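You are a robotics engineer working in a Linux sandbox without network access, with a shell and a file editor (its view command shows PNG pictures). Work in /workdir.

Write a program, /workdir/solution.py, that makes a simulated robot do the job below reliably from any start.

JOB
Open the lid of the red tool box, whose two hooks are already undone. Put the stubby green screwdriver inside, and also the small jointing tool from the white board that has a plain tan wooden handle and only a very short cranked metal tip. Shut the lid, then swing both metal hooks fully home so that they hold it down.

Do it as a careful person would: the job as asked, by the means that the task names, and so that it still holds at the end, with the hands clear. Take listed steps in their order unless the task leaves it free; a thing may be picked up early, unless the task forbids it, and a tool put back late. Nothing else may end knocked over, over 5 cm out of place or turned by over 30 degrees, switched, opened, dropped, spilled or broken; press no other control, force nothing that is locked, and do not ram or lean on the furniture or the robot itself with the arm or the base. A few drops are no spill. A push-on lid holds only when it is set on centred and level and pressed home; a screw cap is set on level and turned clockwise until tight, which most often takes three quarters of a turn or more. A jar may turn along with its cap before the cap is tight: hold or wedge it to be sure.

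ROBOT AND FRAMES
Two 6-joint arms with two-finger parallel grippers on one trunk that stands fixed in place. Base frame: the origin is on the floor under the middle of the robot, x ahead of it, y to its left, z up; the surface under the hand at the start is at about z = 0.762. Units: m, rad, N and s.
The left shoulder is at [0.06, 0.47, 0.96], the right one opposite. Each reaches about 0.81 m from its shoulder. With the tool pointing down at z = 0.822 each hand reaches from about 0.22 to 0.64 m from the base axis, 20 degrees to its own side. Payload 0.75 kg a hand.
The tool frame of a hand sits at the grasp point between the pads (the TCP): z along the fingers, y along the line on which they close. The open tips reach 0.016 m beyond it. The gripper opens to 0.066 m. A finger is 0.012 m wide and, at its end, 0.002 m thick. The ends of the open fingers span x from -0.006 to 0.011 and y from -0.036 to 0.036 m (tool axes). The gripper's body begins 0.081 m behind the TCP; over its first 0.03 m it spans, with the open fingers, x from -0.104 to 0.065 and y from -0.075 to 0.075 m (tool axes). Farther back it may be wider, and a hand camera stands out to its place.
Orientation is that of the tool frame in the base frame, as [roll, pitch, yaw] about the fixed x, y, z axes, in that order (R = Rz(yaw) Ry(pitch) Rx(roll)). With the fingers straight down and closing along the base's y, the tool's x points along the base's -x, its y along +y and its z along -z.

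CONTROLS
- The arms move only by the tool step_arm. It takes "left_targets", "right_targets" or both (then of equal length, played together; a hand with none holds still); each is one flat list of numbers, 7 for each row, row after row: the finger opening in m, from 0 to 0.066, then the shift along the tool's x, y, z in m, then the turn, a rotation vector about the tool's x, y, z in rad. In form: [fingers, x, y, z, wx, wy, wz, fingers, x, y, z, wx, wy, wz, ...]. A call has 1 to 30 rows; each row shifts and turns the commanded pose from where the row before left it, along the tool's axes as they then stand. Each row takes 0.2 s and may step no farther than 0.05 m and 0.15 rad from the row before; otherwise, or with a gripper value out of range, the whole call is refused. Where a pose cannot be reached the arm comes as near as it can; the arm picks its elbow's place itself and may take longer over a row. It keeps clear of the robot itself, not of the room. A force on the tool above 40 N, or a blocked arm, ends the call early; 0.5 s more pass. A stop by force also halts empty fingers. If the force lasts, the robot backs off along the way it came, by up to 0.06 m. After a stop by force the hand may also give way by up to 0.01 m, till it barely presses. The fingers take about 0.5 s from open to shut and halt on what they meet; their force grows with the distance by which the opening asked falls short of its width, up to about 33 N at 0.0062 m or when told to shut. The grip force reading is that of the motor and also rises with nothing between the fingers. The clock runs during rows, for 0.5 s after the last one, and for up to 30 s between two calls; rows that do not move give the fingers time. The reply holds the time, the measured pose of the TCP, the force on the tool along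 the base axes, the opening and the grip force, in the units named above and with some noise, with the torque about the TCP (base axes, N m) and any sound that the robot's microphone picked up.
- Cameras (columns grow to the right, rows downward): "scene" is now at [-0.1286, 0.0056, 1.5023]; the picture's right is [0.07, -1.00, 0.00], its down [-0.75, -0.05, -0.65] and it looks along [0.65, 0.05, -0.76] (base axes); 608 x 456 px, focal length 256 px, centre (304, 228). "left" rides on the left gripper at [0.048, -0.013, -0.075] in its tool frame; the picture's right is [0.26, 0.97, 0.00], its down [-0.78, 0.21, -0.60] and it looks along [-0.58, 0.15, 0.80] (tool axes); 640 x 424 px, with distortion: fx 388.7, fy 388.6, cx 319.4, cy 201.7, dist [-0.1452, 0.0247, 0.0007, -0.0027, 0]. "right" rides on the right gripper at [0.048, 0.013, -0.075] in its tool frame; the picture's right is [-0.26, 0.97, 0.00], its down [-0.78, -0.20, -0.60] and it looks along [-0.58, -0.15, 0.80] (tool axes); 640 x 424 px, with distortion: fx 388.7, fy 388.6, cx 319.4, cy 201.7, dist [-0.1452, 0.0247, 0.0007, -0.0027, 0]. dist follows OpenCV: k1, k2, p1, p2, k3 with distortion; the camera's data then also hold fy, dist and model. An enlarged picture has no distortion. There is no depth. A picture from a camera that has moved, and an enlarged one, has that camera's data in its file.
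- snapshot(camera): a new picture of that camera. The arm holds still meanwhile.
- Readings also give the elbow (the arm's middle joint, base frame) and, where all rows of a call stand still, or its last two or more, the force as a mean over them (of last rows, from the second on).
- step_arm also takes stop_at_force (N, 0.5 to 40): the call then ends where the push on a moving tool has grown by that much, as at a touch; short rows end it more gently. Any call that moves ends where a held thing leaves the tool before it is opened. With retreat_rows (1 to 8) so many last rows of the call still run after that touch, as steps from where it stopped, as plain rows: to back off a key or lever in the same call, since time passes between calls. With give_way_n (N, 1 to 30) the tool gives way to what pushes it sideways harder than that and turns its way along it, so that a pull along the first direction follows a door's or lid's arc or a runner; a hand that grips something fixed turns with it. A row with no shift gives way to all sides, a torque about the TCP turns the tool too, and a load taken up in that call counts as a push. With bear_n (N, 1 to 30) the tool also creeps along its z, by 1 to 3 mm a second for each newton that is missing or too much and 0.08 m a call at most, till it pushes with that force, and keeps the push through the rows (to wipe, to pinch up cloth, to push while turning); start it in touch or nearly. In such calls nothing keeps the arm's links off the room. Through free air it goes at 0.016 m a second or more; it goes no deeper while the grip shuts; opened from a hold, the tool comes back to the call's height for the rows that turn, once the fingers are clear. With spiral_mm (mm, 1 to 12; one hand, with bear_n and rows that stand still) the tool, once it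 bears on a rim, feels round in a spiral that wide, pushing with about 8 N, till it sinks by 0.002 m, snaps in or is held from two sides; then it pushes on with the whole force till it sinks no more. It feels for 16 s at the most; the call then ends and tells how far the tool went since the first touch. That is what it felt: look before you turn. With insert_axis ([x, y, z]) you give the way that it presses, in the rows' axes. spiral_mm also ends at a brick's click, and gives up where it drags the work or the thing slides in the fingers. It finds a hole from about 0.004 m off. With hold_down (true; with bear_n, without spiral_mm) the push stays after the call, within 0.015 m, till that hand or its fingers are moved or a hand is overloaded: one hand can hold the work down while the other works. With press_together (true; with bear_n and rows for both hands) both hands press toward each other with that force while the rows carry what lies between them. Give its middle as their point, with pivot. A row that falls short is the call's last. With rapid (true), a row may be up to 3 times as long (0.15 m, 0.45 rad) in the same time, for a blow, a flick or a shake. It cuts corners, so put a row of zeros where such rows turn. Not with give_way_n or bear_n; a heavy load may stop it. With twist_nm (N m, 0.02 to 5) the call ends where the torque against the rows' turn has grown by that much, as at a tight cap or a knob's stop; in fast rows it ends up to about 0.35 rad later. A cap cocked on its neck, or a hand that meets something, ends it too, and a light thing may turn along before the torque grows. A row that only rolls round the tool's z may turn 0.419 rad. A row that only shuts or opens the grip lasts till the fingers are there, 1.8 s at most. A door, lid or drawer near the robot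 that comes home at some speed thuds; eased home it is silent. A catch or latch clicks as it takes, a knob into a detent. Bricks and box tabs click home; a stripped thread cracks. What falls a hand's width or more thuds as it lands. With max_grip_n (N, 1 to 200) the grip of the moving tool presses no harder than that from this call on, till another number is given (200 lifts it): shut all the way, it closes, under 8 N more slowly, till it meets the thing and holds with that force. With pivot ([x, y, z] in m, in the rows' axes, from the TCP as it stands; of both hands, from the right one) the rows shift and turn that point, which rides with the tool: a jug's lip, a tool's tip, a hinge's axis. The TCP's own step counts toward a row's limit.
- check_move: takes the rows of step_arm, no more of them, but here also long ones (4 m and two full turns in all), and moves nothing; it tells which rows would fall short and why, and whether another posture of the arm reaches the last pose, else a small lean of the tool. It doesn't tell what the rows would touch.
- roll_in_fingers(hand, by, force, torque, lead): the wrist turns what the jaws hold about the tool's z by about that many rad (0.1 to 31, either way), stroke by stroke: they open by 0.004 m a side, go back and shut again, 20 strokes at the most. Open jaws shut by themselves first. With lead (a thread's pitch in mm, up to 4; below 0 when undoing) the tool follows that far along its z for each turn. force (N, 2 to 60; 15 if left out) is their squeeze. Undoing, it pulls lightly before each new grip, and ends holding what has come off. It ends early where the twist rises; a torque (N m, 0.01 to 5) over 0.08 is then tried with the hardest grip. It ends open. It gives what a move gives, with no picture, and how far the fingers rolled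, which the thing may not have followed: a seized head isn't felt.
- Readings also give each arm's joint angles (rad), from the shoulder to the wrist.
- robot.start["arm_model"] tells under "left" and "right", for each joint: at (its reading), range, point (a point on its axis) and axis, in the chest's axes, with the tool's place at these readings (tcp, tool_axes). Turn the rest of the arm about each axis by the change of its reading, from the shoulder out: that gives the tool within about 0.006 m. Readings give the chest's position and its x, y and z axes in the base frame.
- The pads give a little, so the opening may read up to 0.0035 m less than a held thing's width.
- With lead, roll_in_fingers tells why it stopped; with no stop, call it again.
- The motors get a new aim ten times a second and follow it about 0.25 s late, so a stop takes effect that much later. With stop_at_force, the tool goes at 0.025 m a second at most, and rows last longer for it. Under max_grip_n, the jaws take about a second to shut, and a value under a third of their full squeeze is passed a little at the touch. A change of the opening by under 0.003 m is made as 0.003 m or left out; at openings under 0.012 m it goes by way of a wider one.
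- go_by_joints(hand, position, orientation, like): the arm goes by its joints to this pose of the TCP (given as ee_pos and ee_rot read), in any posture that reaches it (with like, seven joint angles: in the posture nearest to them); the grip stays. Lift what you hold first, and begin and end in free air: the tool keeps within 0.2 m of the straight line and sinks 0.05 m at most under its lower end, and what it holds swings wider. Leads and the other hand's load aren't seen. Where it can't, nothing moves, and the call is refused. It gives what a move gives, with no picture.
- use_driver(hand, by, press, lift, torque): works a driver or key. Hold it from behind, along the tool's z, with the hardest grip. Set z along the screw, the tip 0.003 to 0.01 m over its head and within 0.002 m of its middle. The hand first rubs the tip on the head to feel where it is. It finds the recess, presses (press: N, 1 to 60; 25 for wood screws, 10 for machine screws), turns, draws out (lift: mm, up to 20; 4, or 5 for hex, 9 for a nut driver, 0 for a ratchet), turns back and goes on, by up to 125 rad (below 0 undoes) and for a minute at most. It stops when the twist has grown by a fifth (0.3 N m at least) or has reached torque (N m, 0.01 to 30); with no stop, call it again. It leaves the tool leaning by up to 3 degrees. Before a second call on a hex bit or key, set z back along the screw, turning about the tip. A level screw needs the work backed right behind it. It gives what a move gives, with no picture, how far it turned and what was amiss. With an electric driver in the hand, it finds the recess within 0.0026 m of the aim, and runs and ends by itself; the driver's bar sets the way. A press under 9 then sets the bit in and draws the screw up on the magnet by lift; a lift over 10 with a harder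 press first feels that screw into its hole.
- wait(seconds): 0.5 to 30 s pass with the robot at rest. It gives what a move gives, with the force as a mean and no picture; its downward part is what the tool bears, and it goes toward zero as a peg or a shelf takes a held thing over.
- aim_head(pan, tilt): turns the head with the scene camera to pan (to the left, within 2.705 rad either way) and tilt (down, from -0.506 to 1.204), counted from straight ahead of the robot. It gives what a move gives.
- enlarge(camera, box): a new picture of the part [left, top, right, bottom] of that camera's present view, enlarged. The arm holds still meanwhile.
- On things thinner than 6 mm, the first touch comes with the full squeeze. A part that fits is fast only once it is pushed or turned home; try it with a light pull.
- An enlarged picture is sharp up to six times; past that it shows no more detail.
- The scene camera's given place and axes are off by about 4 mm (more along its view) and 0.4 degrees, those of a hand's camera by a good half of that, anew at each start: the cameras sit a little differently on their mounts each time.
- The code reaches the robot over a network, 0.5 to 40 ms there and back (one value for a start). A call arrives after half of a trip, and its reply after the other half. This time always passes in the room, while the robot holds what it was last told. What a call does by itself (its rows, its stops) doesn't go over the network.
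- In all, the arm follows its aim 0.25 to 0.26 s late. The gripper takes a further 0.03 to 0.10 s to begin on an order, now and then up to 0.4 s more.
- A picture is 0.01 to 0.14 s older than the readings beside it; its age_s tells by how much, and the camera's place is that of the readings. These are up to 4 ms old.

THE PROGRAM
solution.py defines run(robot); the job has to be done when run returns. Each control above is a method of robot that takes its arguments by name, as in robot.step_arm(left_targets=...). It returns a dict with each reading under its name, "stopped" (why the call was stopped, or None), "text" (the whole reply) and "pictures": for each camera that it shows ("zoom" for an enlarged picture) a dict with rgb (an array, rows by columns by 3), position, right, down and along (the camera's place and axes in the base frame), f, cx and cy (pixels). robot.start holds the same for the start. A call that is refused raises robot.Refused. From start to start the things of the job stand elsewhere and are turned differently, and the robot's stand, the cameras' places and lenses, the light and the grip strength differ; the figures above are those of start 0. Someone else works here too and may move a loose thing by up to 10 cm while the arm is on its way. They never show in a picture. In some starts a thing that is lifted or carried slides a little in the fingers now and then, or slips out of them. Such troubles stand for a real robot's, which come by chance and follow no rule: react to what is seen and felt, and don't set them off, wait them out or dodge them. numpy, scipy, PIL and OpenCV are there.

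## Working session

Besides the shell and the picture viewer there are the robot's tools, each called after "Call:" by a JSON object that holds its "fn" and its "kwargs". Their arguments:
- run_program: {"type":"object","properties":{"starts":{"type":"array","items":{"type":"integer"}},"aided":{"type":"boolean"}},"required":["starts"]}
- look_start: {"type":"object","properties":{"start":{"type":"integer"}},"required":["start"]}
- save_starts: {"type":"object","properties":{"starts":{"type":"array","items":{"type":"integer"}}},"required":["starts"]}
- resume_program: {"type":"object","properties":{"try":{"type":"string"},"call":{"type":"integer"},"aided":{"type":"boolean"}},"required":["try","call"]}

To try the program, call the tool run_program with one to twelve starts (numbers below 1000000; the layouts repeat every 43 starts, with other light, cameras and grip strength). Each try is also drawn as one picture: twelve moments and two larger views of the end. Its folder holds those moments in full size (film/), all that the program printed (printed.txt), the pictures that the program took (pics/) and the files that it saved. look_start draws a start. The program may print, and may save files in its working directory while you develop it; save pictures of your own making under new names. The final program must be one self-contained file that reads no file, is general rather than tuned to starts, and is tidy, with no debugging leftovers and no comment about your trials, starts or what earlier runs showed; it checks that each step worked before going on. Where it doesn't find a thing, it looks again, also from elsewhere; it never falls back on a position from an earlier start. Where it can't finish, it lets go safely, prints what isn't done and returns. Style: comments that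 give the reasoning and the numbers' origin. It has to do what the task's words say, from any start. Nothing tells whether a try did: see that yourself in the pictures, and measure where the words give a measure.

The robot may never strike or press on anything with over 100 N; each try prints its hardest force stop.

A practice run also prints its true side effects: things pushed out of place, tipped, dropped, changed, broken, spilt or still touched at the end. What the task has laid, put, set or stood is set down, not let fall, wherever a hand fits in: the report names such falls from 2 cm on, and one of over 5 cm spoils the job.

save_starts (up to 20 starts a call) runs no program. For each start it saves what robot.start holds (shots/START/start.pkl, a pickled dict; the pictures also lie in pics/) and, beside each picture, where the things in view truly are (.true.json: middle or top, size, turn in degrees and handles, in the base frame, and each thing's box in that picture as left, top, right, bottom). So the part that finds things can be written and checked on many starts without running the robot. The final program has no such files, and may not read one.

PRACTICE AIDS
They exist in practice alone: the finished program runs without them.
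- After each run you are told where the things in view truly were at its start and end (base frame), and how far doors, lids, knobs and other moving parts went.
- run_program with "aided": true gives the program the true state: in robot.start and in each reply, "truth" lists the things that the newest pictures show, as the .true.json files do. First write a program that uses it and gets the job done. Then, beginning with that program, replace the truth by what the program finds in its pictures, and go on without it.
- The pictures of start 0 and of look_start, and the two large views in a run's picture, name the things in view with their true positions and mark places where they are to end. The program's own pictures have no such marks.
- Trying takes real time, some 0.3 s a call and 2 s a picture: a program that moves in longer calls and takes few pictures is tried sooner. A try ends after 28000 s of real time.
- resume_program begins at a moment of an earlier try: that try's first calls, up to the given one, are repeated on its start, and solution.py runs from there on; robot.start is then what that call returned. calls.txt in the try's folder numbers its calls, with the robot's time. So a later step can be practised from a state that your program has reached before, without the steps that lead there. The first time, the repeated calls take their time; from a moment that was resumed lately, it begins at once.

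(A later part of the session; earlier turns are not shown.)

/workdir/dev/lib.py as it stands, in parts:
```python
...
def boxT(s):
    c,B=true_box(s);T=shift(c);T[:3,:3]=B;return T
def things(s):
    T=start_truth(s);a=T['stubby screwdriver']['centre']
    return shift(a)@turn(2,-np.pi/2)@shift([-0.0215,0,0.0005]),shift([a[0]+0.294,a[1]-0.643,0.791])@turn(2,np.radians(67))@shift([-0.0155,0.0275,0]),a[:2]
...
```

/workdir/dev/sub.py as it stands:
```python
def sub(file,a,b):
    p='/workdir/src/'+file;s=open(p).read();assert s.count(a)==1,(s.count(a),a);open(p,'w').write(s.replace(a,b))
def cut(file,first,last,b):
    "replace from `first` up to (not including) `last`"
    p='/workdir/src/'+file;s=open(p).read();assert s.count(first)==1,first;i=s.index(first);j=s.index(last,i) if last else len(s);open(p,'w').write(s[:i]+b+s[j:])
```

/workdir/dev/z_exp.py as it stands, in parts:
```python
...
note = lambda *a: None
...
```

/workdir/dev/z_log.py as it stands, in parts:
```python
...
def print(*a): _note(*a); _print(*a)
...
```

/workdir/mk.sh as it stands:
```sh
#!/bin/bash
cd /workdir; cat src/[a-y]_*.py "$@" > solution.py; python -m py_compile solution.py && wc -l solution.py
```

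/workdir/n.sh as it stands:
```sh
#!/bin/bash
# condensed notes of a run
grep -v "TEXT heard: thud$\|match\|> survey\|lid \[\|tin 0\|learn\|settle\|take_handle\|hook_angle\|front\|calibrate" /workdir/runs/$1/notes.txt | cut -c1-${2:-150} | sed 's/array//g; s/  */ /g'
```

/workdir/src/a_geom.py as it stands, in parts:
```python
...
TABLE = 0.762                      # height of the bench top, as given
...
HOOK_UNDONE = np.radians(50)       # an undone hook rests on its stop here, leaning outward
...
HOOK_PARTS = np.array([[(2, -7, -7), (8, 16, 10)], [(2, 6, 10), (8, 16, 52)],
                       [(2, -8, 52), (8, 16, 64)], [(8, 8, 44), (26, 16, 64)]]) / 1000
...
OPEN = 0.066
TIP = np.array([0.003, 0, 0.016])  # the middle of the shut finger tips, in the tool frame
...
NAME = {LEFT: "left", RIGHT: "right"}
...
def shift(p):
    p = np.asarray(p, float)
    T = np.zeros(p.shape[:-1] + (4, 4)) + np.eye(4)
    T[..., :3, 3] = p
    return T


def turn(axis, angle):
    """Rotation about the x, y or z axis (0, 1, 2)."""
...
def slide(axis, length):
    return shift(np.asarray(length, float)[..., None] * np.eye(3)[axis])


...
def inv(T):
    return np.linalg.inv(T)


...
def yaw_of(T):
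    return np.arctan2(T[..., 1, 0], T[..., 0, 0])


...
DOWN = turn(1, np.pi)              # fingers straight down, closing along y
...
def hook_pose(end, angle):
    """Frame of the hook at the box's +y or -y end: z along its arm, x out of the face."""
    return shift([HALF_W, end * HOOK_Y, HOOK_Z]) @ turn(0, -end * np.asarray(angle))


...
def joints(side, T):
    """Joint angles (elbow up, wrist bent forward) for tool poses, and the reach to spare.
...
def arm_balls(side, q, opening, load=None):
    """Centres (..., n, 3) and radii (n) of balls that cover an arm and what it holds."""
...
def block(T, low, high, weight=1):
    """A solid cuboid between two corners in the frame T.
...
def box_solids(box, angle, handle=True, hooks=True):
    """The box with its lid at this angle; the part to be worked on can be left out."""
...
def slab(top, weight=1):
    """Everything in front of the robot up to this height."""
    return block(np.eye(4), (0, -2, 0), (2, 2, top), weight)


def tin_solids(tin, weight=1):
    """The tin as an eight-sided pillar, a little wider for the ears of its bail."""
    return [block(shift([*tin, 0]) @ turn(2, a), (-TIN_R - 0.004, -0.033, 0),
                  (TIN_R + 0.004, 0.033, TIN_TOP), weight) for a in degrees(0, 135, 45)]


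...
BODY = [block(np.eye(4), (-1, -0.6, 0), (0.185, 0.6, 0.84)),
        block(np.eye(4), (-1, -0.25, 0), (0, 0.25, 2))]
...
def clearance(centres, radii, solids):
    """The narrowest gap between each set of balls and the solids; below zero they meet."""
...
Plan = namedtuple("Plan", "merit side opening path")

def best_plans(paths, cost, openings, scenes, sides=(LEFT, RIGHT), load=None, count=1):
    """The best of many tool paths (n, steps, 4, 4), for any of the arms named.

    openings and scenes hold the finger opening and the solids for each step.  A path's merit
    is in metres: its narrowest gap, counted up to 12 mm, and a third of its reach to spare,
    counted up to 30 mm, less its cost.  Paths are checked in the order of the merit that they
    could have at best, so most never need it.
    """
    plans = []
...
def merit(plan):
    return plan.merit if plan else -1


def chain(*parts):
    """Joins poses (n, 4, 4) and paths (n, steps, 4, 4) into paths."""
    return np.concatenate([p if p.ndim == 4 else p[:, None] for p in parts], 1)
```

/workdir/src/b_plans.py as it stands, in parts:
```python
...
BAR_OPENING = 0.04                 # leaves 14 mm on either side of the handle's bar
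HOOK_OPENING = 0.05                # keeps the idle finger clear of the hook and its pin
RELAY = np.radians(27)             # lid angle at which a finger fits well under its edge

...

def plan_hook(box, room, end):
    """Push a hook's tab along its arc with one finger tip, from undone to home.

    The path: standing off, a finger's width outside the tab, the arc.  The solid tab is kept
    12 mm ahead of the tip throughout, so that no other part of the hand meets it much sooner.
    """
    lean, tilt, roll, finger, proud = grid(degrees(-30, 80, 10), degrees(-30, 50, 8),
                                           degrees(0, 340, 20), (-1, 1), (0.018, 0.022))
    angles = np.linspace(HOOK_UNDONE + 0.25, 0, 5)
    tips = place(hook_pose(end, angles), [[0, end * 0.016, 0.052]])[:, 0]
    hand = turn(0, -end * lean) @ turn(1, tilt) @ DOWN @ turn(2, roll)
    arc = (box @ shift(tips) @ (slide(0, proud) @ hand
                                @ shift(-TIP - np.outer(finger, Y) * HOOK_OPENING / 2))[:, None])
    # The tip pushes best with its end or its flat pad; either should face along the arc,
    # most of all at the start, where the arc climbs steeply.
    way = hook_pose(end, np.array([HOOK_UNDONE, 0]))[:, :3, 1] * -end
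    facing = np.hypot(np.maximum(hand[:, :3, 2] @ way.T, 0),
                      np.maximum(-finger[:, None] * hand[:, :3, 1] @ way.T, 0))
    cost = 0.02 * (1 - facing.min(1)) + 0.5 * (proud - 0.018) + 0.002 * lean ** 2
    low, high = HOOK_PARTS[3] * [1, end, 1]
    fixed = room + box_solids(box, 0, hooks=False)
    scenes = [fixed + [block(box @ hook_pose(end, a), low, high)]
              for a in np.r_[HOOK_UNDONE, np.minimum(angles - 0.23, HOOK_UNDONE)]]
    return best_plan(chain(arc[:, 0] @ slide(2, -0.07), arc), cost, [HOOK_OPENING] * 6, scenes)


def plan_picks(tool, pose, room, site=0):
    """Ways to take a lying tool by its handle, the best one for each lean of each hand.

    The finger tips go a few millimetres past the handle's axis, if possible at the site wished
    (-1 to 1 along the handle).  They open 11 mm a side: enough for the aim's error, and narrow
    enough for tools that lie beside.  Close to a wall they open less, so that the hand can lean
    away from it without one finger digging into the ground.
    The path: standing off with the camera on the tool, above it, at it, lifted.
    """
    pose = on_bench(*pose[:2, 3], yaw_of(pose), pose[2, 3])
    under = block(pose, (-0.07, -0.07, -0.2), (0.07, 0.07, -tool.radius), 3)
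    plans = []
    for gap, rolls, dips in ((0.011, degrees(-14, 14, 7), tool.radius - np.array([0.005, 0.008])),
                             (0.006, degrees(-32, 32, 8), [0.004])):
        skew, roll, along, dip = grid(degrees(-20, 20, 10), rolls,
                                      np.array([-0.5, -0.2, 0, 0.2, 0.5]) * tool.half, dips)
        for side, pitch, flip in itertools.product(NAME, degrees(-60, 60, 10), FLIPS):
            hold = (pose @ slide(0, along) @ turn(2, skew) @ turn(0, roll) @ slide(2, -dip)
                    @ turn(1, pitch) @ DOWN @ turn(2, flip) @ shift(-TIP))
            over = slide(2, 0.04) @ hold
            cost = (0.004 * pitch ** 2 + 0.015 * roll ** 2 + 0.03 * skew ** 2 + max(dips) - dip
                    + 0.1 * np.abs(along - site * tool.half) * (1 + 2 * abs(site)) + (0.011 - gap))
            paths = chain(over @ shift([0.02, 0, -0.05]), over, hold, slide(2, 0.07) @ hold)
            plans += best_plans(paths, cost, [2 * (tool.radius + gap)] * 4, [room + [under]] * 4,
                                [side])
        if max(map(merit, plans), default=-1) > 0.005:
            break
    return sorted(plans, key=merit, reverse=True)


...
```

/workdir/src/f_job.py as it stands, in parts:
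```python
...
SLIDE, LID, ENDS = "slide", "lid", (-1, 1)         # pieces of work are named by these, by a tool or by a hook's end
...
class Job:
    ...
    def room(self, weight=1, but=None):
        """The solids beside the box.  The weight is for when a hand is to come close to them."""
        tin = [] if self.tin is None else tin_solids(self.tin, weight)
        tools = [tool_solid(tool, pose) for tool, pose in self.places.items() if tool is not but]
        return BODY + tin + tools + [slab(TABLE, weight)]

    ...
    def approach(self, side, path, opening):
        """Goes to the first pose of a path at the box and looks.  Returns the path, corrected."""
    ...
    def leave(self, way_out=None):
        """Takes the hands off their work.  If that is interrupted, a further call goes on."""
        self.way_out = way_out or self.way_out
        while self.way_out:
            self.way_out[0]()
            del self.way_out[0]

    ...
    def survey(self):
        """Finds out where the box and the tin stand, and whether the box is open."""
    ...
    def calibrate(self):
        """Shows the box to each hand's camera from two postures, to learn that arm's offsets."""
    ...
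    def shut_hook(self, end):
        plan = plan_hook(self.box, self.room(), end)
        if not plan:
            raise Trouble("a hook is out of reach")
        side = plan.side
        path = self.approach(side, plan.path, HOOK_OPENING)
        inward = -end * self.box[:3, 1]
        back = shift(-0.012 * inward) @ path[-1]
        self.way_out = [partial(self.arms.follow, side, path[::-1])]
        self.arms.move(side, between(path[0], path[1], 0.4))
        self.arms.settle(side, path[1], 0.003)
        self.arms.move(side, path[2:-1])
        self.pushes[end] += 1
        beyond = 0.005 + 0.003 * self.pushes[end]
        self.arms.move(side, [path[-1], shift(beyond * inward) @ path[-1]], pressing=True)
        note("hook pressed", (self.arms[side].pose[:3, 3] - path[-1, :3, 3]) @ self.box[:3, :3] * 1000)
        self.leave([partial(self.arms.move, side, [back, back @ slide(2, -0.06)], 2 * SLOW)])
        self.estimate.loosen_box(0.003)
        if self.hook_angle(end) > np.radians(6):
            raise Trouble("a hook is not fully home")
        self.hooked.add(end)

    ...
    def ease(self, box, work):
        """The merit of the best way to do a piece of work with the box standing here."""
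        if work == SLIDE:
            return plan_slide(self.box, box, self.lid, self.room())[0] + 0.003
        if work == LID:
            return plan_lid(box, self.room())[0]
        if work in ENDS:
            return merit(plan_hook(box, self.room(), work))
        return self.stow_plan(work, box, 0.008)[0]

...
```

```bash
cd /workdir/dev; cat sub.py; cp -r ../src /tmp/src_before_hook; cat > e1.py <<'EOF'
from sub import *
cut('../src/b_plans.py','def plan_hook(','def plan_picks(','''def plan_hook(box, room, end):
    """Push a hook's tab along its arc with one finger tip, from undone to home.

    The path: standing off, a finger's width outside the tab, the arc.  The solid tab is kept
    12 mm ahead of the tip throughout, so that no other part of the hand meets it much sooner.
    Behind the box there is too little room and reach for a grid, so a random search finds the
    hand's lean, tilt and roll and the tip's place on the tab, at both ends of the arc.
    """
    t = np.linspace(0, 1, 5)
    angles = (1 - t) * (HOOK_UNDONE + 0.25)
    hooks = box @ hook_pose(end, angles)
    low, high = HOOK_PARTS[3] * [1, end, 1]
    # Grazing the box does no harm, so a gap to it counts twice.
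    fixed = room + [(into, half, 2) for into, half, _ in box_solids(box, 0, hooks=False)]
    scenes = [fixed + [block(box @ hook_pose(end, a), low, high, 2)]
              for a in np.r_[HOOK_UNDONE, np.minimum(angles - 0.23, HOOK_UNDONE)]]

    def lay_out(states, finger):
        lean, tilt, roll, proud, radius = (np.c_[1 - t, t] @ states).transpose(2, 0, 1)
        hand = turn(2, yaw_of(box)) @ turn(0, -end * lean) @ turn(1, tilt) @ DOWN @ turn(2, roll)
        tips = hooks @ shift(np.stack([proud, 0 * proud + high[1], radius], -1))
        arc = shift(tips[..., :3, 3]) @ hand @ shift(-TIP - finger * Y * OPEN / 2)
        # The tip pushes best with its end or its flat pad, so either should face along the arc.
        ahead = (-end * hooks[:, :3, 1:2] * hand[..., :3, :3]).sum(-2)
        facing = np.hypot(np.maximum(ahead[..., 2], 0), np.maximum(-finger * ahead[..., 1], 0))
        cost = (0.01 * (1 - facing) + 80 * (proud - 0.018) ** 2 + 80 * (radius - 0.053) ** 2
                + 0.0005 * lean ** 2).max(1) + 0.003 * np.ptp(states, axis=1).sum(1)
        return chain(arc[:, 0] @ slide(2, -0.06), arc), cost

    random, plans = np.random.default_rng(0), []
    for side, finger in itertools.product(NAME, (-1, 1)):
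        states = random.uniform([-0.5, -0.3, -np.pi, 0.018, 0.053], [1.5, 0.8, np.pi, 0.022, 0.056],
                                (1000, 1, 5)).repeat(2, 1)
        for spread in np.geomspace(1, 0.05, 8):
            paths, cost = lay_out(states, finger)
            worth = merits(side, paths, [OPEN] * 6, scenes) - cost
            best = np.argsort(-worth)[:12]
            if worth[best[0]] < -0.02 - 0.1 * spread:
                break
            steps = random.normal(size=(12, 15, 1, 5)) + 0.5 * random.normal(size=(12, 15, 2, 5))
            steps[:, 0] = 0
            states = np.concatenate(states[best, None] + spread * steps * [0.2, 0.1, 0.25, 0.002, 0.002])
        plans.append(Plan(worth[best[0]], side, OPEN, paths[best[0]]))
    return max(plans, key=merit)


''')
sub('../src/b_plans.py','''HOOK_OPENING = 0.05                # keeps the idle finger clear of the hook and its pin
''','')
sub('../src/a_geom.py','''def best_plans(paths''','''def merits(side, paths, openings, scenes):
    """As in best_plans, but for every path, and falling steeply where the gap closes."""
    q, spare = joints(side, paths)
    gap = np.min([clearance(*arm_balls(side, q[:, step], openings[step]), scenes[step])
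                  for step in range(len(scenes))], 0)
    spare = spare.min(1) - np.maximum(np.abs(np.diff(q, axis=1)).max((1, 2)) - 1, 0)
    return (np.minimum(np.minimum(gap, 0.012), 3 * gap - 0.012)
            + np.minimum(np.minimum(spare, 0.03) / 3, spare))


def best_plans(paths''')
EOF
python e1.py; cat > h2.py <<'EOF'
from lib import *
for s in range(int(sys.argv[1]),43,2):
    box=boxT(s);sd,jt,tin=things(s);room=BODY+tin_solids(tin)+[slab(TABLE)]
    line='%2d %s'%(s,'B' if box[0,0]>0 else 'A');t=time.time()
    for end in ENDS:
        p=plan_hook(box,room,end);q,sp=joints(p.side,p.path)
        g=[clearance(*arm_balls(p.side,q,OPEN),x).min() for x in (box_solids(box,0,hooks=False),room)]
        d=(inv(box)@p.path)[[1,-1],:3,2]
        line+=' | %3.0f %s gap %2.0f %3.0f sp %3.0f dir %s %s'%(p.merit*1000,NAME[p.side][0],g[0]*1000,g[1]*1000,sp.min()*1000,d[0].round(1),d[1].round(1))
    print(line,'%.1fs'%(time.time()-t),flush=True)
EOF
export OMP_NUM_THREADS=1; python h2.py 0 > /tmp/a.txt & time python h2.py 1 > /tmp/b.txt; wait; cat /tmp/a.txt /tmp/b.txt | sort -k2,2 -k1,1n | sed 's/  */ /g'
```

```text
def sub(file,a,b):
    p='/workdir/src/'+file;s=open(p).read();assert s.count(a)==1,(s.count(a),a);open(p,'w').write(s.replace(a,b))
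def cut(file,first,last,b):
    "replace from `first` up to (not including) `last`"
    p='/workdir/src/'+file;s=open(p).read();assert s.count(first)==1,first;i=s.index(first);j=s.index(last,i) if last else len(s);open(p,'w').write(s[:i]+b+s[j:])
 2 A | 20 l gap 7 14 sp 31 dir [-0.3 0.7 -0.6] [-0.2 0.8 -0.6] | 20 r gap 6 23 sp 31 dir [-0.7 -0.4 -0.6] [-0.7 -0.5 -0.6] 2.5s
 3 A | 21 l gap 11 18 sp 51 dir [-0.6 0.6 -0.5] [-0.6 0.6 -0.5] | 20 r gap 6 73 sp 30 dir [-0.2 -0.8 -0.6] [-0.2 -0.8 -0.6] 2.2s
 5 A | 19 l gap 7 13 sp 34 dir [-0.2 0.5 -0.8] [-0.2 0.4 -0.9] | 21 r gap 7 12 sp 30 dir [-0.3 -0.6 -0.7] [-0.3 -0.6 -0.7] 2.3s
 7 A | 21 l gap 6 24 sp 43 dir [-0.7 0.5 -0.5] [-0.7 0.5 -0.5] | 16 r gap 6 48 sp 30 dir [-0.5 -0.3 -0.8] [-0.5 -0.3 -0.8] 2.4s
 8 A | 21 l gap 9 27 sp 30 dir [-0.6 0.5 -0.5] [-0.6 0.5 -0.6] | 18 r gap 6 56 sp 25 dir [-0.2 -0.7 -0.7] [-0.2 -0.6 -0.8] 2.3s
 9 A | 21 l gap 8 22 sp 34 dir [-0.7 0.5 -0.5] [-0.7 0.5 -0.5] | 18 r gap 6 26 sp 27 dir [-0.6 -0.4 -0.7] [-0.6 -0.3 -0.7] 2.3s
11 A | 20 l gap 6 27 sp 32 dir [-0.5 0.5 -0.7] [-0.5 0.5 -0.7] | 21 r gap 9 79 sp 34 dir [-0.3 -0.8 -0.6] [-0.3 -0.8 -0.6] 2.2s
12 A | 20 l gap 7 13 sp 52 dir [-0.3 0.6 -0.7] [-0.3 0.6 -0.8] | 21 r gap 6 12 sp 30 dir [-0.5 -0.6 -0.6] [-0.5 -0.6 -0.7] 2.3s
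14 A | 21 l gap 10 15 sp 31 dir [-0.5 0.6 -0.6] [-0.5 0.6 -0.6] | 18 r gap 7 29 sp 31 dir [-0.5 -0.4 -0.8] [-0.5 -0.4 -0.7] 2.2s
16 A | 21 l gap 7 12 sp 53 dir [-0.3 0.7 -0.7] [-0.3 0.7 -0.7] | 21 r gap 11 98 sp 72 dir [-0.3 -0.7 -0.6] [-0.3 -0.7 -0.6] 2.2s
17 A | 20 l gap 7 16 sp 31 dir [-0.7 0.4 -0.5] [-0.7 0.5 -0.5] | 19 r gap 7 42 sp 30 dir [-0.5 -0.4 -0.7] [-0.5 -0.4 -0.7] 2.4s
18 A | 20 l gap 7 25 sp 30 dir [-0.7 0.5 -0.5] [-0.7 0.5 -0.5] | 21 r gap 8 87 sp 32 dir [-0.3 -0.8 -0.5] [-0.3 -0.8 -0.5] 2.4s
19 A | 21 l gap 7 27 sp 34 dir [-0.7 0.5 -0.5] [-0.7 0.5 -0.5] | 16 r gap 6 43 sp 25 dir [-0.5 -0.3 -0.8] [-0.4 -0.3 -0.8] 2.4s
22 A | 19 l gap 7 12 sp 33 dir [-0.3 0.4 -0.9] [-0.3 0.4 -0.8] | 21 r gap 8 13 sp 32 dir [-0.3 -0.6 -0.7] [-0.3 -0.7 -0.7] 2.5s
24 A | 21 l gap 11 34 sp 32 dir [-0.4 0.7 -0.6] [-0.4 0.7 -0.6] | 21 r gap 7 98 sp 60 dir [-0.3 -0.8 -0.5] [-0.3 -0.8 -0.5] 2.2s
26 A | 20 l gap 6 22 sp 32 dir [-0.7 0.4 -0.6] [-0.7 0.4 -0.5] | 20 r gap 6 74 sp 30 dir [-0.2 -0.8 -0.5] [-0.2 -0.8 -0.6] 2.4s
27 A | 21 l gap 12 27 sp 34 dir [-0.5 0.7 -0.5] [-0.5 0.7 -0.5] | 21 r gap 6 89 sp 39 dir [-0.3 -0.8 -0.5] [-0.3 -0.8 -0.5] 2.3s
28 A | 20 l gap 6 17 sp 30 dir [-0.7 0.4 -0.6] [-0.7 0.4 -0.6] | 21 r gap 6 17 sp 30 dir [-0.6 -0.5 -0.6] [-0.6 -0.5 -0.6] 2.4s
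30 A | 20 l gap 7 21 sp 30 dir [-0.5 0.5 -0.7] [-0.5 0.5 -0.7] | 18 r gap 7 18 sp 30 dir [-0.6 -0.4 -0.7] [-0.6 -0.3 -0.7] 2.3s
31 A | 20 l gap 9 14 sp 30 dir [-0.3 0.7 -0.7] [-0.3 0.7 -0.6] | 21 r gap 8 23 sp 52 dir [-0.7 -0.5 -0.5] [-0.7 -0.5 -0.5] 2.4s
32 A | 20 l gap 7 20 sp 31 dir [-0.3 0.6 -0.8] [-0.3 0.5 -0.8] | 21 r gap 6 65 sp 30 dir [-0.2 -0.8 -0.5] [-0.3 -0.8 -0.5] 2.2s
33 A | 21 l gap 6 12 sp 36 dir [-0.3 0.7 -0.7] [-0.2 0.7 -0.7] | 21 r gap 8 98 sp 52 dir [-0.3 -0.8 -0.6] [-0.3 -0.8 -0.6] 2.2s
37 A | 19 l gap 7 13 sp 34 dir [-0.3 0.5 -0.8] [-0.2 0.5 -0.8] | 20 r gap 6 13 sp 35 dir [-0.4 -0.6 -0.7] [-0.4 -0.6 -0.7] 2.3s
38 A | 21 l gap 9 20 sp 46 dir [-0.7 0.5 -0.5] [-0.7 0.5 -0.5] | 19 r gap 6 61 sp 30 dir [-0.1 -0.7 -0.7] [-0.2 -0.7 -0.7] 2.3s
41 A | 21 l gap 9 30 sp 31 dir [-0.5 0.6 -0.6] [-0.5 0.6 -0.6] | 21 r gap 10 75 sp 34 dir [-0.3 -0.8 -0.5] [-0.3 -0.8 -0.5] 2.4s
42 A | 21 l gap 9 22 sp 32 dir [-0.7 0.5 -0.5] [-0.7 0.5 -0.5] | 19 r gap 6 29 sp 30 dir [-0.5 -0.4 -0.8] [-0.5 -0.4 -0.8] 2.4s
 0 B | 21 r gap 7 97 sp 69 dir [-0.3 0.8 -0.5] [-0.3 0.8 -0.5] | 10 l gap 4 46 sp 23 dir [ 0.1 -0.9 -0.4] [-0. -1. -0.3] 1.9s
 1 B | 21 r gap 8 97 sp 52 dir [-0.3 0.8 -0.6] [-0.3 0.7 -0.6] | 20 l gap 7 12 sp 30 dir [-0.3 -0.8 -0.5] [-0.3 -0.9 -0.4] 1.9s
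 4 B | 21 r gap 9 97 sp 79 dir [-0.4 0.8 -0.5] [-0.4 0.8 -0.5] | -56 r gap -3 65 sp 15 dir [-0.2 0.5 -0.8] [-0.3 0.6 -0.8] 1.7s
 6 B | -45 r gap 0 102 sp -23 dir [-0. 0.1 -1. ] [-0. 0.1 -1. ] | 14 l gap 4 9 sp 30 dir [-0.2 -0.4 -0.9] [-0.1 -0.6 -0.8] 1.9s
10 B | 21 r gap 12 98 sp 57 dir [-0.4 0.7 -0.6] [-0.4 0.7 -0.6] | -72 l gap -7 99 sp 12 dir [ 0.2 0.2 -0.9] [ 0.2 0.4 -0.9] 1.7s
13 B | 21 r gap 7 87 sp 33 dir [-0.3 0.9 -0.4] [-0.3 0.9 -0.4] | 13 l gap 6 23 sp 17 dir [-0. -1. -0.3] [-0. -1. -0.3] 1.8s
15 B | 16 r gap 6 99 sp 27 dir [-0.1 0.9 -0.4] [-0.1 0.9 -0.4] | 21 l gap 12 19 sp 33 dir [-0.4 -0.7 -0.5] [-0.4 -0.7 -0.5] 1.8s
20 B | 8 r gap 6 79 sp 13 dir [ 0.1 1. -0.3] [-0.1 1. -0.2] | -1 l gap 3 7 sp 1 dir [-0.1 -0.4 -0.9] [-0.1 -0.6 -0.8] 1.8s
21 B | 21 r gap 7 97 sp 62 dir [-0.3 0.8 -0.5] [-0.3 0.8 -0.5] | -37 r gap -2 87 sp 5 dir [-0. 0.2 -1. ] [ 0.1 0.4 -0.9] 1.7s
23 B | 21 r gap 9 97 sp 82 dir [-0.4 0.8 -0.5] [-0.4 0.8 -0.5] | -24 l gap -1 -0 sp -5 dir [ 0.1 -1. -0.2] [ 0.1 -0.9 -0.3] 1.8s
25 B | 21 r gap 6 88 sp 44 dir [-0.3 0.9 -0.4] [-0.3 0.9 -0.4] | -23 l gap -0 1 sp -1 dir [ 0.2 -1. -0.1] [ 0.2 -1. -0.1] 1.8s
29 B | 20 r gap 6 86 sp 32 dir [-0.1 0.9 -0.3] [-0.2 0.9 -0.4] | 21 l gap 6 21 sp 45 dir [-0.3 -0.9 -0.4] [-0.3 -0.9 -0.4] 1.9s
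34 B | 14 r gap 6 84 sp 24 dir [ 0. 0.9 -0.3] [-0.1 1. -0.2] | 14 l gap 5 7 sp 51 dir [-0.2 -0.3 -0.9] [-0.2 -0.3 -0.9] 1.7s
35 B | 16 r gap 6 85 sp 25 dir [-0.1 0.9 -0.3] [-0.1 1. -0.2] | 21 l gap 8 33 sp 31 dir [-0.4 -0.8 -0.4] [-0.3 -0.8 -0.4] 1.8s
36 B | 21 r gap 9 97 sp 79 dir [-0.4 0.8 -0.5] [-0.4 0.8 -0.5] | 19 l gap 6 22 sp 31 dir [-0.1 -0.9 -0.4] [-0.2 -0.9 -0.4] 1.9s
39 B | 3 r gap 4 100 sp 3 dir [ 0. 0.7 -0.7] [-0.1 0.7 -0.7] | 21 l gap 11 19 sp 32 dir [-0.4 -0.7 -0.6] [-0.4 -0.7 -0.6] 1.8s
40 B | 21 r gap 8 98 sp 58 dir [-0.3 0.7 -0.6] [-0.3 0.7 -0.6] | 12 l gap 6 22 sp 17 dir [-0. -0.9 -0.3] [-0. -0.9 -0.3] 1.9s
real	0m45.113s
user	0m38.440s
sys	0m5.893s
```

```bash
cd /workdir/dev; cat > e1.py <<'EOF'
from sub import *
sub('b_plans.py','''    # Grazing the box does no harm, so a gap to it counts twice.
    fixed = room + [(into, half, 2) for into, half, _ in box_solids(box, 0, hooks=False)]
    scenes = [fixed + [block(box @ hook_pose(end, a), low, high, 2)]
''','''    fixed = room + box_solids(box, 0, hooks=False)
    scenes = [fixed + [block(box @ hook_pose(end, a), low, high, 1.5)]
''')
sub('a_geom.py','3 * gap - 0.012','3 * gap - 0.006')
EOF
python e1.py 2>&1 | tail -1; grep -n "def merits" ../src/*.py; grep -c "lay_out" ../src/b_plans.py; sed -i 's/room=BODY+tin_solids(tin)+/room=BODY+tin_solids(tin,0.6)+/; s/x).min() for x in (box_solids(box,0,hooks=False),room)/x).min() for x in (box_solids(box,0,hooks=False),tin_solids(tin))/' h2.py
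export OMP_NUM_THREADS=1; python h2.py 0 > /tmp/a.txt & time python h2.py 1 > /tmp/b.txt; wait; cat /tmp/a.txt /tmp/b.txt | sort -k2,2 -k1,1n | sed 's/  */ /g' | awk 'NR%3==0 || /B/'
```

```text
../src/a_geom.py:322:def merits(side, paths, openings, scenes):
2
 5 A | 15 l gap 10 17 sp 30 dir [-0.3 0.5 -0.9] [-0.3 0.4 -0.9] | 19 r gap 11 327 sp 33 dir [-0.4 -0.5 -0.8] [-0.3 -0.5 -0.8] 1.5s
 9 A | 20 l gap 13 112 sp 39 dir [-0.7 0.5 -0.5] [-0.7 0.5 -0.5] | 14 r gap 9 391 sp 26 dir [-0.5 -0.4 -0.8] [-0.5 -0.4 -0.8] 1.6s
14 A | 20 l gap 12 125 sp 30 dir [-0.5 0.6 -0.6] [-0.5 0.5 -0.7] | 15 r gap 9 375 sp 30 dir [-0.5 -0.4 -0.8] [-0.5 -0.4 -0.8] 1.5s
18 A | 20 l gap 13 52 sp 31 dir [-0.7 0.5 -0.5] [-0.7 0.5 -0.5] | 21 r gap 12 348 sp 30 dir [-0.3 -0.8 -0.5] [-0.3 -0.8 -0.5] 1.6s
24 A | 21 l gap 13 111 sp 57 dir [-0.5 0.7 -0.5] [-0.5 0.7 -0.5] | 21 r gap 12 362 sp 34 dir [-0.4 -0.8 -0.4] [-0.4 -0.8 -0.4] 1.4s
28 A | 17 l gap 10 45 sp 30 dir [-0.7 0.4 -0.6] [-0.7 0.4 -0.6] | 20 r gap 13 334 sp 30 dir [-0.6 -0.5 -0.6] [-0.6 -0.5 -0.6] 1.7s
32 A | 19 l gap 12 160 sp 31 dir [-0.3 0.6 -0.7] [-0.4 0.6 -0.7] | 21 r gap 12 421 sp 31 dir [-0.3 -0.8 -0.6] [-0.3 -0.7 -0.6] 1.4s
38 A | 21 l gap 13 86 sp 30 dir [-0.6 0.6 -0.5] [-0.6 0.6 -0.5] | 14 r gap 12 360 sp 16 dir [-0.2 -0.7 -0.7] [-0.3 -0.8 -0.5] 1.4s
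 0 B | 21 r gap 13 418 sp 61 dir [-0.4 0.7 -0.6] [-0.4 0.7 -0.6] | 5 l gap 3 48 sp 21 dir [ 0.1 -0.9 -0.4] [ 0. -0.9 -0.4] 1.2s
 1 B | 21 r gap 12 349 sp 39 dir [-0.4 0.7 -0.6] [-0.4 0.7 -0.6] | 18 l gap 12 20 sp 30 dir [-0.3 -0.8 -0.5] [-0.2 -0.9 -0.5] 1.3s
 4 B | 21 r gap 13 394 sp 59 dir [-0.5 0.7 -0.5] [-0.5 0.7 -0.6] | -23 l gap -4 8 sp -0 dir [ 0.2 -0.9 -0.3] [ 0.2 -1. -0.2] 1.3s
 6 B | -38 r gap -9 286 sp 32 dir [ 0.2 0.1 -1. ] [ 0.2 -0.3 -0.9] | 10 l gap 5 8 sp 30 dir [-0.2 -0.4 -0.9] [-0.2 -0.6 -0.8] 1.2s
10 B | 21 r gap 13 362 sp 56 dir [-0.4 0.7 -0.6] [-0.4 0.7 -0.6] | -39 l gap -9 80 sp 3 dir [ 0.3 -0.6 -0.8] [ 0.2 -0.5 -0.9] 1.2s
13 B | 20 r gap 12 439 sp 30 dir [-0.3 0.9 -0.4] [-0.3 0.9 -0.3] | 8 l gap 5 20 sp 21 dir [-0. -1. -0.3] [-0. -1. -0.3] 1.2s
15 B | 11 r gap 5 389 sp 31 dir [-0. 0.9 -0.4] [-0.1 0.9 -0.5] | 21 l gap 12 23 sp 32 dir [-0.5 -0.7 -0.5] [-0.5 -0.8 -0.5] 1.2s
20 B | 6 r gap 3 339 sp 30 dir [ 0.1 0.9 -0.4] [ 0. 0.9 -0.4] | -4 l gap 2 3 sp 7 dir [-0.1 -0.5 -0.9] [-0. -0.6 -0.8] 1.2s
21 B | 21 r gap 12 387 sp 45 dir [-0.5 0.7 -0.6] [-0.4 0.7 -0.6] | -23 r gap -4 164 sp 25 dir [-0. 0.3 -1. ] [-0. 0.4 -0.9] 1.2s
23 B | 21 r gap 13 389 sp 63 dir [-0.5 0.7 -0.5] [-0.5 0.7 -0.6] | -17 l gap -2 -3 sp 3 dir [ 0.1 -1. -0.3] [ 0.1 -1. -0.2] 1.3s
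25 B | 21 r gap 12 415 sp 35 dir [-0.4 0.8 -0.5] [-0.4 0.8 -0.5] | -15 l gap -1 3 sp -0 dir [ 0.2 -1. -0.2] [ 0.2 -1. -0.2] 1.2s
29 B | 15 r gap 8 407 sp 29 dir [-0.1 1. -0.3] [-0.2 0.9 -0.3] | 21 l gap 12 39 sp 31 dir [-0.4 -0.8 -0.4] [-0.4 -0.8 -0.4] 1.2s
34 B | 10 r gap 4 330 sp 29 dir [ 0. 0.9 -0.5] [-0.1 0.9 -0.5] | 11 l gap 5 8 sp 46 dir [-0.2 -0.3 -0.9] [-0.2 -0.3 -0.9] 1.1s
35 B | 12 r gap 6 417 sp 31 dir [-0. 0.9 -0.4] [-0.1 0.9 -0.4] | 21 l gap 12 34 sp 30 dir [-0.4 -0.8 -0.4] [-0.4 -0.8 -0.4] 1.1s
36 B | 21 r gap 13 397 sp 73 dir [-0.4 0.7 -0.5] [-0.4 0.7 -0.6] | 14 l gap 7 22 sp 31 dir [-0.1 -0.9 -0.4] [-0.2 -0.9 -0.4] 1.1s
39 B | 2 r gap 3 436 sp 22 dir [ 0.1 0.9 -0.4] [ 0. 1. -0.3] | 20 l gap 12 21 sp 32 dir [-0.5 -0.7 -0.6] [-0.4 -0.8 -0.5] 1.1s
40 B | 21 r gap 13 423 sp 42 dir [-0.4 0.8 -0.5] [-0.4 0.8 -0.5] | 7 l gap 3 13 sp 25 dir [ 0. -1. -0.3] [-0. -0.9 -0.3] 1.0s
real	0m29.128s
user	0m25.291s
sys	0m3.667s
```

```bash
cd /workdir/dev; cat > e1.py <<'EOF'
from sub import *
sub('f_job.py','''        plan = plan_hook(self.box, self.room(), end)
        if not plan:
''','''        plan = plan_hook(self.box, self.room(0.6), end)
        if plan.merit < -0.01:
''')
sub('f_job.py','self.approach(side, plan.path, HOOK_OPENING)','self.approach(side, plan.path, OPEN)')
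sub('f_job.py','return merit(plan_hook(box, self.room(), work))','return plan_hook(box, self.room(0.6), work).merit')
EOF
python e1.py; cat > z_hook.py <<'EOF'

def _run(robot):
    job = Job(robot)
    job.survey(); job.calibrate(); job.survey()
    for end in ENDS:
        m = job.ease(job.box, end); note('merit', end, round(m * 1000))
        for _ in range(2 * (m > -0.008)):
            try:
                job.leave(); job.shut_hook(end); break
            except Trouble as t:
                print('trouble', t)
        job.leave(); job.survey()
EOF
cd ..; ./mk.sh dev/z_log.py dev/z_hook.py
```

```text
2036 solution.py
```

Call:
{"fn": "run_program", "kwargs": {"starts": [43,56,106,77,82,83,92], "aided": true}}

```text
start 43: the program ran to its end; ended at 86 s after 41 calls; force stops 0; side effects: none; picture: runs/021_start43/film.png
truly, at the start (base frame, m): tool box lid middle [0.407, 0.034, 0.915], turned to -0.0 degrees (shut 0.0, open 105.0); stubby screwdriver middle [0.38, 0.41, 0.939], turned -90.0 degrees; tool box middle [0.407, 0.034, 0.822], turned 73.0 degrees; short jointer middle [0.674, -0.233, 0.792], turned 67.0 degrees; lid middle [0.38, 0.41, 0.921], turned -90.0 degrees; emulsion tin middle [0.38, 0.41, 0.84], turned -90.0 degrees
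truly, at the end (base frame, m): tool box lid middle [0.406, 0.035, 0.915], turned to -0.0 degrees (shut 0.0, open 105.0); stubby screwdriver middle [0.38, 0.41, 0.939], turned -90.0 degrees; tool box middle [0.406, 0.035, 0.822], turned 74.0 degrees; short jointer middle [0.674, -0.233, 0.792], turned 67.0 degrees; right tool box hook middle [0.539, 0.121, 0.889], turned to 0.0 degrees (shut 0.0, open 80.0); left tool box hook middle [0.474, -0.108, 0.889], turned to 0.0 degrees (shut 0.0, open 80.0); lid middle [0.38, 0.41, 0.921], turned -90.0 degrees; emulsion tin middle [0.38, 0.41, 0.84], turned -90.0 degrees
truly, parts that move: tool box lid turns from 0 (shut) to 105 (open) degrees: -0 at the start, -0 to -0 on the way, -0 at the end; left tool box hook turns from 0 (shut) to 80 (open) degrees: 50.3 at the start, -0 to 50.3 on the way, 0 at the end; right tool box hook turns from 0 (shut) to 80 (open) degrees: 50.3 at the start, -0 to 50.3 on the way, 0 at the end

start 56: the program ran to its end; ended at 85 s after 42 calls; force stops 0; side effects: none; picture: runs/021_start56/film.png
truly, at the start (base frame, m): tool box lid middle [0.443, -0.073, 0.915], turned to -0.0 degrees (shut 0.0, open 105.0); stubby screwdriver middle [0.38, 0.31, 0.939], turned -90.0 degrees; tool box middle [0.443, -0.073, 0.822], turned 85.0 degrees; short jointer middle [0.674, -0.333, 0.792], turned 67.0 degrees; lid middle [0.38, 0.31, 0.921], turned -90.0 degrees; emulsion tin middle [0.38, 0.31, 0.84], turned -90.0 degrees
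truly, at the end (base frame, m): tool box lid middle [0.443, -0.069, 0.915], turned to -0.0 degrees (shut 0.0, open 105.0); stubby screwdriver middle [0.38, 0.31, 0.939], turned -90.0 degrees; tool box middle [0.443, -0.069, 0.822], turned 85.0 degrees; short jointer middle [0.674, -0.333, 0.792], turned 67.0 degrees; right tool box hook middle [0.556, 0.041, 0.889], turned to 0.0 degrees (shut 0.0, open 80.0); left tool box hook middle [0.537, -0.197, 0.889], turned to 0.0 degrees (shut 0.0, open 80.0); lid middle [0.38, 0.31, 0.921], turned -90.0 degrees; emulsion tin middle [0.38, 0.31, 0.84], turned -90.0 degrees
truly, parts that move: tool box lid turns from 0 (shut) to 105 (open) degrees: -0 at the start, -0 to -0 on the way, -0 at the end; right tool box hook turns from 0 (shut) to 80 (open) degrees: 50 at the start, -0 to 50.1 on the way, 0 at the end; left tool box hook turns from 0 (shut) to 80 (open) degrees: 50 at the start, -0 to 50 on the way, 0 at the end

start 106: the program ran to its end; ended at 90 s after 43 calls; force stops 0; side effects: none; picture: runs/021_start106/film.png
truly, at the start (base frame, m): tool box lid middle [0.446, -0.123, 0.915], turned to -0.0 degrees (shut 0.0, open 105.0); stubby screwdriver middle [0.48, 0.21, 0.939], turned -90.0 degrees; tool box middle [0.446, -0.123, 0.822], turned 103.0 degrees; short jointer middle [0.774, -0.433, 0.792], turned 67.0 degrees; lid middle [0.48, 0.21, 0.921], turned -90.0 degrees; emulsion tin middle [0.48, 0.21, 0.84], turned -90.0 degrees
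truly, at the end (base frame, m): tool box lid middle [0.447, -0.125, 0.915], turned to -0.0 degrees (shut 0.0, open 105.0); stubby screwdriver middle [0.48, 0.21, 0.939], turned -90.0 degrees; tool box middle [0.447, -0.125, 0.822], turned 102.0 degrees; short jointer middle [0.774, -0.433, 0.792], turned 67.0 degrees; right tool box hook middle [0.523, 0.014, 0.889], turned to 0.0 degrees (shut 0.0, open 80.0); left tool box hook middle [0.575, -0.219, 0.889], turned to 0.0 degrees (shut 0.0, open 80.0)
truly, parts that move: tool box lid turns from 0 (shut) to 105 (open) degrees: -0 at the start, -0 to -0 on the way, -0 at the end; safety drawer slides from 0 (shut) to 330 (open) mm: 0 at the start, 0 to 0 on the way, 0 at the end; right tool box hook turns from 0 (shut) to 80 (open) degrees: 50.3 at the start, -0 to 50.4 on the way, 0 at the end; left tool box hook turns from 0 (shut) to 80 (open) degrees: 50.3 at the start, -0 to 50.3 on the way, 0 at the end; fixings drawer slides from 0 (shut) to 330 (open) mm: 0 at the start, 0 to 0 on the way, 0 at the end

start 77: the program ran to its end; ended at 86 s after 42 calls; force stops 0; side effects: none; picture: runs/021_start77/film.png
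truly, at the start (base frame, m): tool box lid middle [0.365, -0.082, 0.915], turned to -0.0 degrees (shut 0.0, open 105.0); stubby screwdriver middle [0.38, 0.26, 0.939], turned -90.0 degrees; tool box middle [0.365, -0.082, 0.822], turned 112.0 degrees; short jointer middle [0.674, -0.383, 0.792], turned 67.0 degrees; right tool box hook middle [0.408, 0.089, 0.87], turned to 50.2 degrees (shut 0.0, open 80.0); lid middle [0.38, 0.26, 0.921], turned -90.0 degrees; emulsion tin middle [0.38, 0.26, 0.84], turned -90.0 degrees
truly, at the end (base frame, m): tool box lid middle [0.367, -0.086, 0.915], turned to -0.0 degrees (shut 0.0, open 105.0); stubby screwdriver middle [0.38, 0.26, 0.939], turned -90.0 degrees; tool box middle [0.367, -0.086, 0.822], turned 111.0 degrees; short jointer middle [0.674, -0.383, 0.792], turned 67.0 degrees; right tool box hook middle [0.421, 0.062, 0.889], turned to 0.0 degrees (shut 0.0, open 80.0); left tool box hook middle [0.507, -0.159, 0.889], turned to 0.0 degrees (shut 0.0, open 80.0); lid middle [0.38, 0.26, 0.921], turned -90.0 degrees
truly, parts that move: tool box lid turns from 0 (shut) to 105 (open) degrees: -0 at the start, -0 to -0 on the way, -0 at the end; right tool box hook turns from 0 (shut) to 80 (open) degrees: 50.2 at the start, -0 to 50.3 on the way, 0 at the end; left tool box hook turns from 0 (shut) to 80 (open) degrees: 50 at the start, -0 to 50 on the way, 0 at the end; safety drawer slides from 0 (shut) to 330 (open) mm: 0 at the start, 0 to 0 on the way, 0 at the end; fixings drawer slides from 0 (shut) to 330 (open) mm: 0 at the start, 0 to 0 on the way, 0 at the end

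start 82: the program ran to its end; ended at 83 s after 41 calls; force stops 0; side effects: none; picture: runs/021_start82/film.png
truly, at the start (base frame, m): tool box lid middle [0.413, -0.161, 0.915], turned to -0.0 degrees (shut 0.0, open 105.0); stubby screwdriver middle [0.38, 0.26, 0.939], turned -90.0 degrees; tool box middle [0.413, -0.161, 0.822], turned 110.0 degrees; short jointer middle [0.674, -0.383, 0.792], turned 67.0 degrees; lid middle [0.38, 0.26, 0.921], turned -90.0 degrees; emulsion tin middle [0.38, 0.26, 0.84], turned -90.0 degrees
truly, at the end (base frame, m): tool box lid middle [0.415, -0.165, 0.915], turned to -0.0 degrees (shut 0.0, open 105.0); stubby screwdriver middle [0.38, 0.26, 0.939], turned -90.0 degrees; tool box middle [0.415, -0.165, 0.822], turned 109.0 degrees; short jointer middle [0.674, -0.383, 0.792], turned 67.0 degrees; right tool box hook middle [0.474, -0.019, 0.89], turned to 0.0 degrees (shut 0.0, open 80.0); left tool box hook middle [0.552, -0.244, 0.89], turned to 0.0 degrees (shut 0.0, open 80.0); lid middle [0.38, 0.26, 0.921], turned -90.0 degrees
truly, parts that move: tool box lid turns from 0 (shut) to 105 (open) degrees: -0 at the start, -0 to -0 on the way, -0 at the end; safety drawer slides from 0 (shut) to 330 (open) mm: 0 at the start, 0 to 0 on the way, 0 at the end; right tool box hook turns from 0 (shut) to 80 (open) degrees: 50.4 at the start, -0 to 50.4 on the way, 0 at the end; left tool box hook turns from 0 (shut) to 80 (open) degrees: 50.1 at the start, -0 to 50.1 on the way, 0 at the end

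start 83: the program ran to its end; ended at 82 s after 43 calls; force stops 0; side effects: none; picture: runs/021_start83/film.png
truly, at the start (base frame, m): tool box lid middle [0.417, -0.069, 0.915], turned to -0.0 degrees (shut 0.0, open 105.0); stubby screwdriver middle [0.38, 0.31, 0.939], turned -90.0 degrees; tool box middle [0.417, -0.069, 0.822], turned 81.0 degrees; short jointer middle [0.674, -0.333, 0.792], turned 67.0 degrees; lid middle [0.38, 0.31, 0.921], turned -90.0 degrees; emulsion tin middle [0.38, 0.31, 0.84], turned -90.0 degrees
truly, at the end (base frame, m): tool box lid middle [0.418, -0.068, 0.915], turned to -0.0 degrees (shut 0.0, open 105.0); stubby screwdriver middle [0.38, 0.31, 0.939], turned -90.0 degrees; tool box middle [0.417, -0.068, 0.822], turned 81.0 degrees; short jointer middle [0.674, -0.333, 0.792], turned 67.0 degrees; right tool box hook middle [0.54, 0.032, 0.889], turned to 0.0 degrees (shut 0.0, open 80.0); left tool box hook middle [0.501, -0.203, 0.889], turned to 0.0 degrees (shut 0.0, open 80.0); lid middle [0.38, 0.31, 0.921], turned -90.0 degrees; emulsion tin middle [0.38, 0.31, 0.84], turned -90.0 degrees
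truly, parts that move: tool box lid turns from 0 (shut) to 105 (open) degrees: -0 at the start, -0 to -0 on the way, -0 at the end; safety drawer slides from 0 (shut) to 330 (open) mm: 0 at the start, 0 to 0 on the way, 0 at the end; right tool box hook turns from 0 (shut) to 80 (open) degrees: 50.2 at the start, -0 to 50.3 on the way, 0 at the end; left tool box hook turns from 0 (shut) to 80 (open) degrees: 50.2 at the start, -0 to 50.2 on the way, 0 at the end

start 92: the program ran to its end; ended at 64 s after 32 calls; force stops 0; side effects: none; picture: runs/021_start92/film.png
truly, at the start (base frame, m): tool box lid middle [0.415, -0.211, 0.915], turned to -0.0 degrees (shut 0.0, open 105.0); stubby screwdriver middle [0.43, 0.16, 0.939], turned -90.0 degrees; tool box middle [0.415, -0.211, 0.822], turned 127.0 degrees; short jointer middle [0.724, -0.483, 0.792], turned 67.0 degrees; right tool box hook middle [0.414, -0.034, 0.87], turned to 50.4 degrees (shut 0.0, open 80.0); left tool box hook middle [0.584, -0.264, 0.87], turned to 50.2 degrees (shut 0.0, open 80.0); lid middle [0.43, 0.16, 0.921], turned -90.0 degrees; emulsion tin middle [0.43, 0.16, 0.84], turned -90.0 degrees
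truly, at the end (base frame, m): tool box lid middle [0.415, -0.215, 0.915], turned to -0.0 degrees (shut 0.0, open 105.0); stubby screwdriver middle [0.43, 0.16, 0.939], turned -90.0 degrees; tool box middle [0.415, -0.215, 0.822], turned 125.0 degrees; short jointer middle [0.724, -0.483, 0.792], turned 67.0 degrees; right tool box hook middle [0.432, -0.058, 0.889], turned to 0.0 degrees (shut 0.0, open 80.0); left tool box hook middle [0.582, -0.272, 0.87], turned to 50.3 degrees (shut 0.0, open 80.0)
truly, parts that move: tool box lid turns from 0 (shut) to 105 (open) degrees: -0 at the start, -0 to -0 on the way, -0 at the end; right tool box hook turns from 0 (shut) to 80 (open) degrees: 50.4 at the start, -0 to 50.4 on the way, 0 at the end; left tool box hook turns from 0 (shut) to 80 (open) degrees: 50.2 at the start, 50.2 to 50.3 on the way, 50.3 at the end; safety drawer slides from 0 (shut) to 330 (open) mm: 0 at the start, 0 to 0 on the way, 0 at the end; fixings drawer slides from 0 (shut) to 330 (open) mm: 0 at the start, 0 to 0 on the way, 0 at the end
```

```bash
cd /workdir; for s in 43 56 106 77 82 83 92; do echo "== $s"; ./n.sh 021_start$s | grep -v "truth\|> shut\|cpu" | tr '\n' ';' | sed 's/TEXT heard://g'; echo; done
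```

```text
== 43
[17] merit -1 21;[23] hook pressed [ 4.426 1.561 -3.018];[26] hook -1 0.51 0.19 -1;[29] merit 1 5;[35] hook pressed [ 0.304 -3.708 -14.734];[38] hook 1 0.36 0.29 1;
== 56
[17] merit -1 19;[23] hook pressed [ 2.559 2.123 -0.297];[26] hook -1 0.4 0.28 2;[29] merit 1 9;[36] hook pressed [ 3.449 -1.108 -0.816];[39] hook 1 0.49 0.37 -3;
== 106
[17] merit -1 6;[23] hook pressed [2.687 1.555 1.903];[26] hook -1 0.39 0.26 1;[29] merit 1 -4;[36] force 36;[36] hook pressed [ 3.344 -4.663 4.655];[39] hook 1 0.52 0.32 0;
== 77
[17] merit -1 10;[23] hook pressed [-0.014 2.32 3.344];[26] hook -1 0.41 0.24 0;[29] merit 1 11;[36] force 32;[36] hook pressed [ 3.104 -4.505 -1.137];[39] hook 1 0.52 0.22 0;
== 82
[17] merit -1 0;[23] hook pressed [ 0.452 -0. 0.476];[26] hook -1 0.4 0.25 1;[29] merit 1 20;[35] hook pressed [ 3.555 -6.632 -3.496];[38] hook 1 0.51 0.23 -3;
== 83
[17] merit -1 21;[23] hook pressed [4.104 0.821 1.871];[26] hook -1 0.44 0.25 -1;[29] merit 1 6;[37] hook pressed [5.698 1.055 4.467];[40] hook 1 0.53 0.38 -4;
== 92
[17] merit -1 -37;[19] merit 1 9;[25] hook pressed [-1.656 -4.352 4.282];[28] hook 1 0.45 0.24 0;
```

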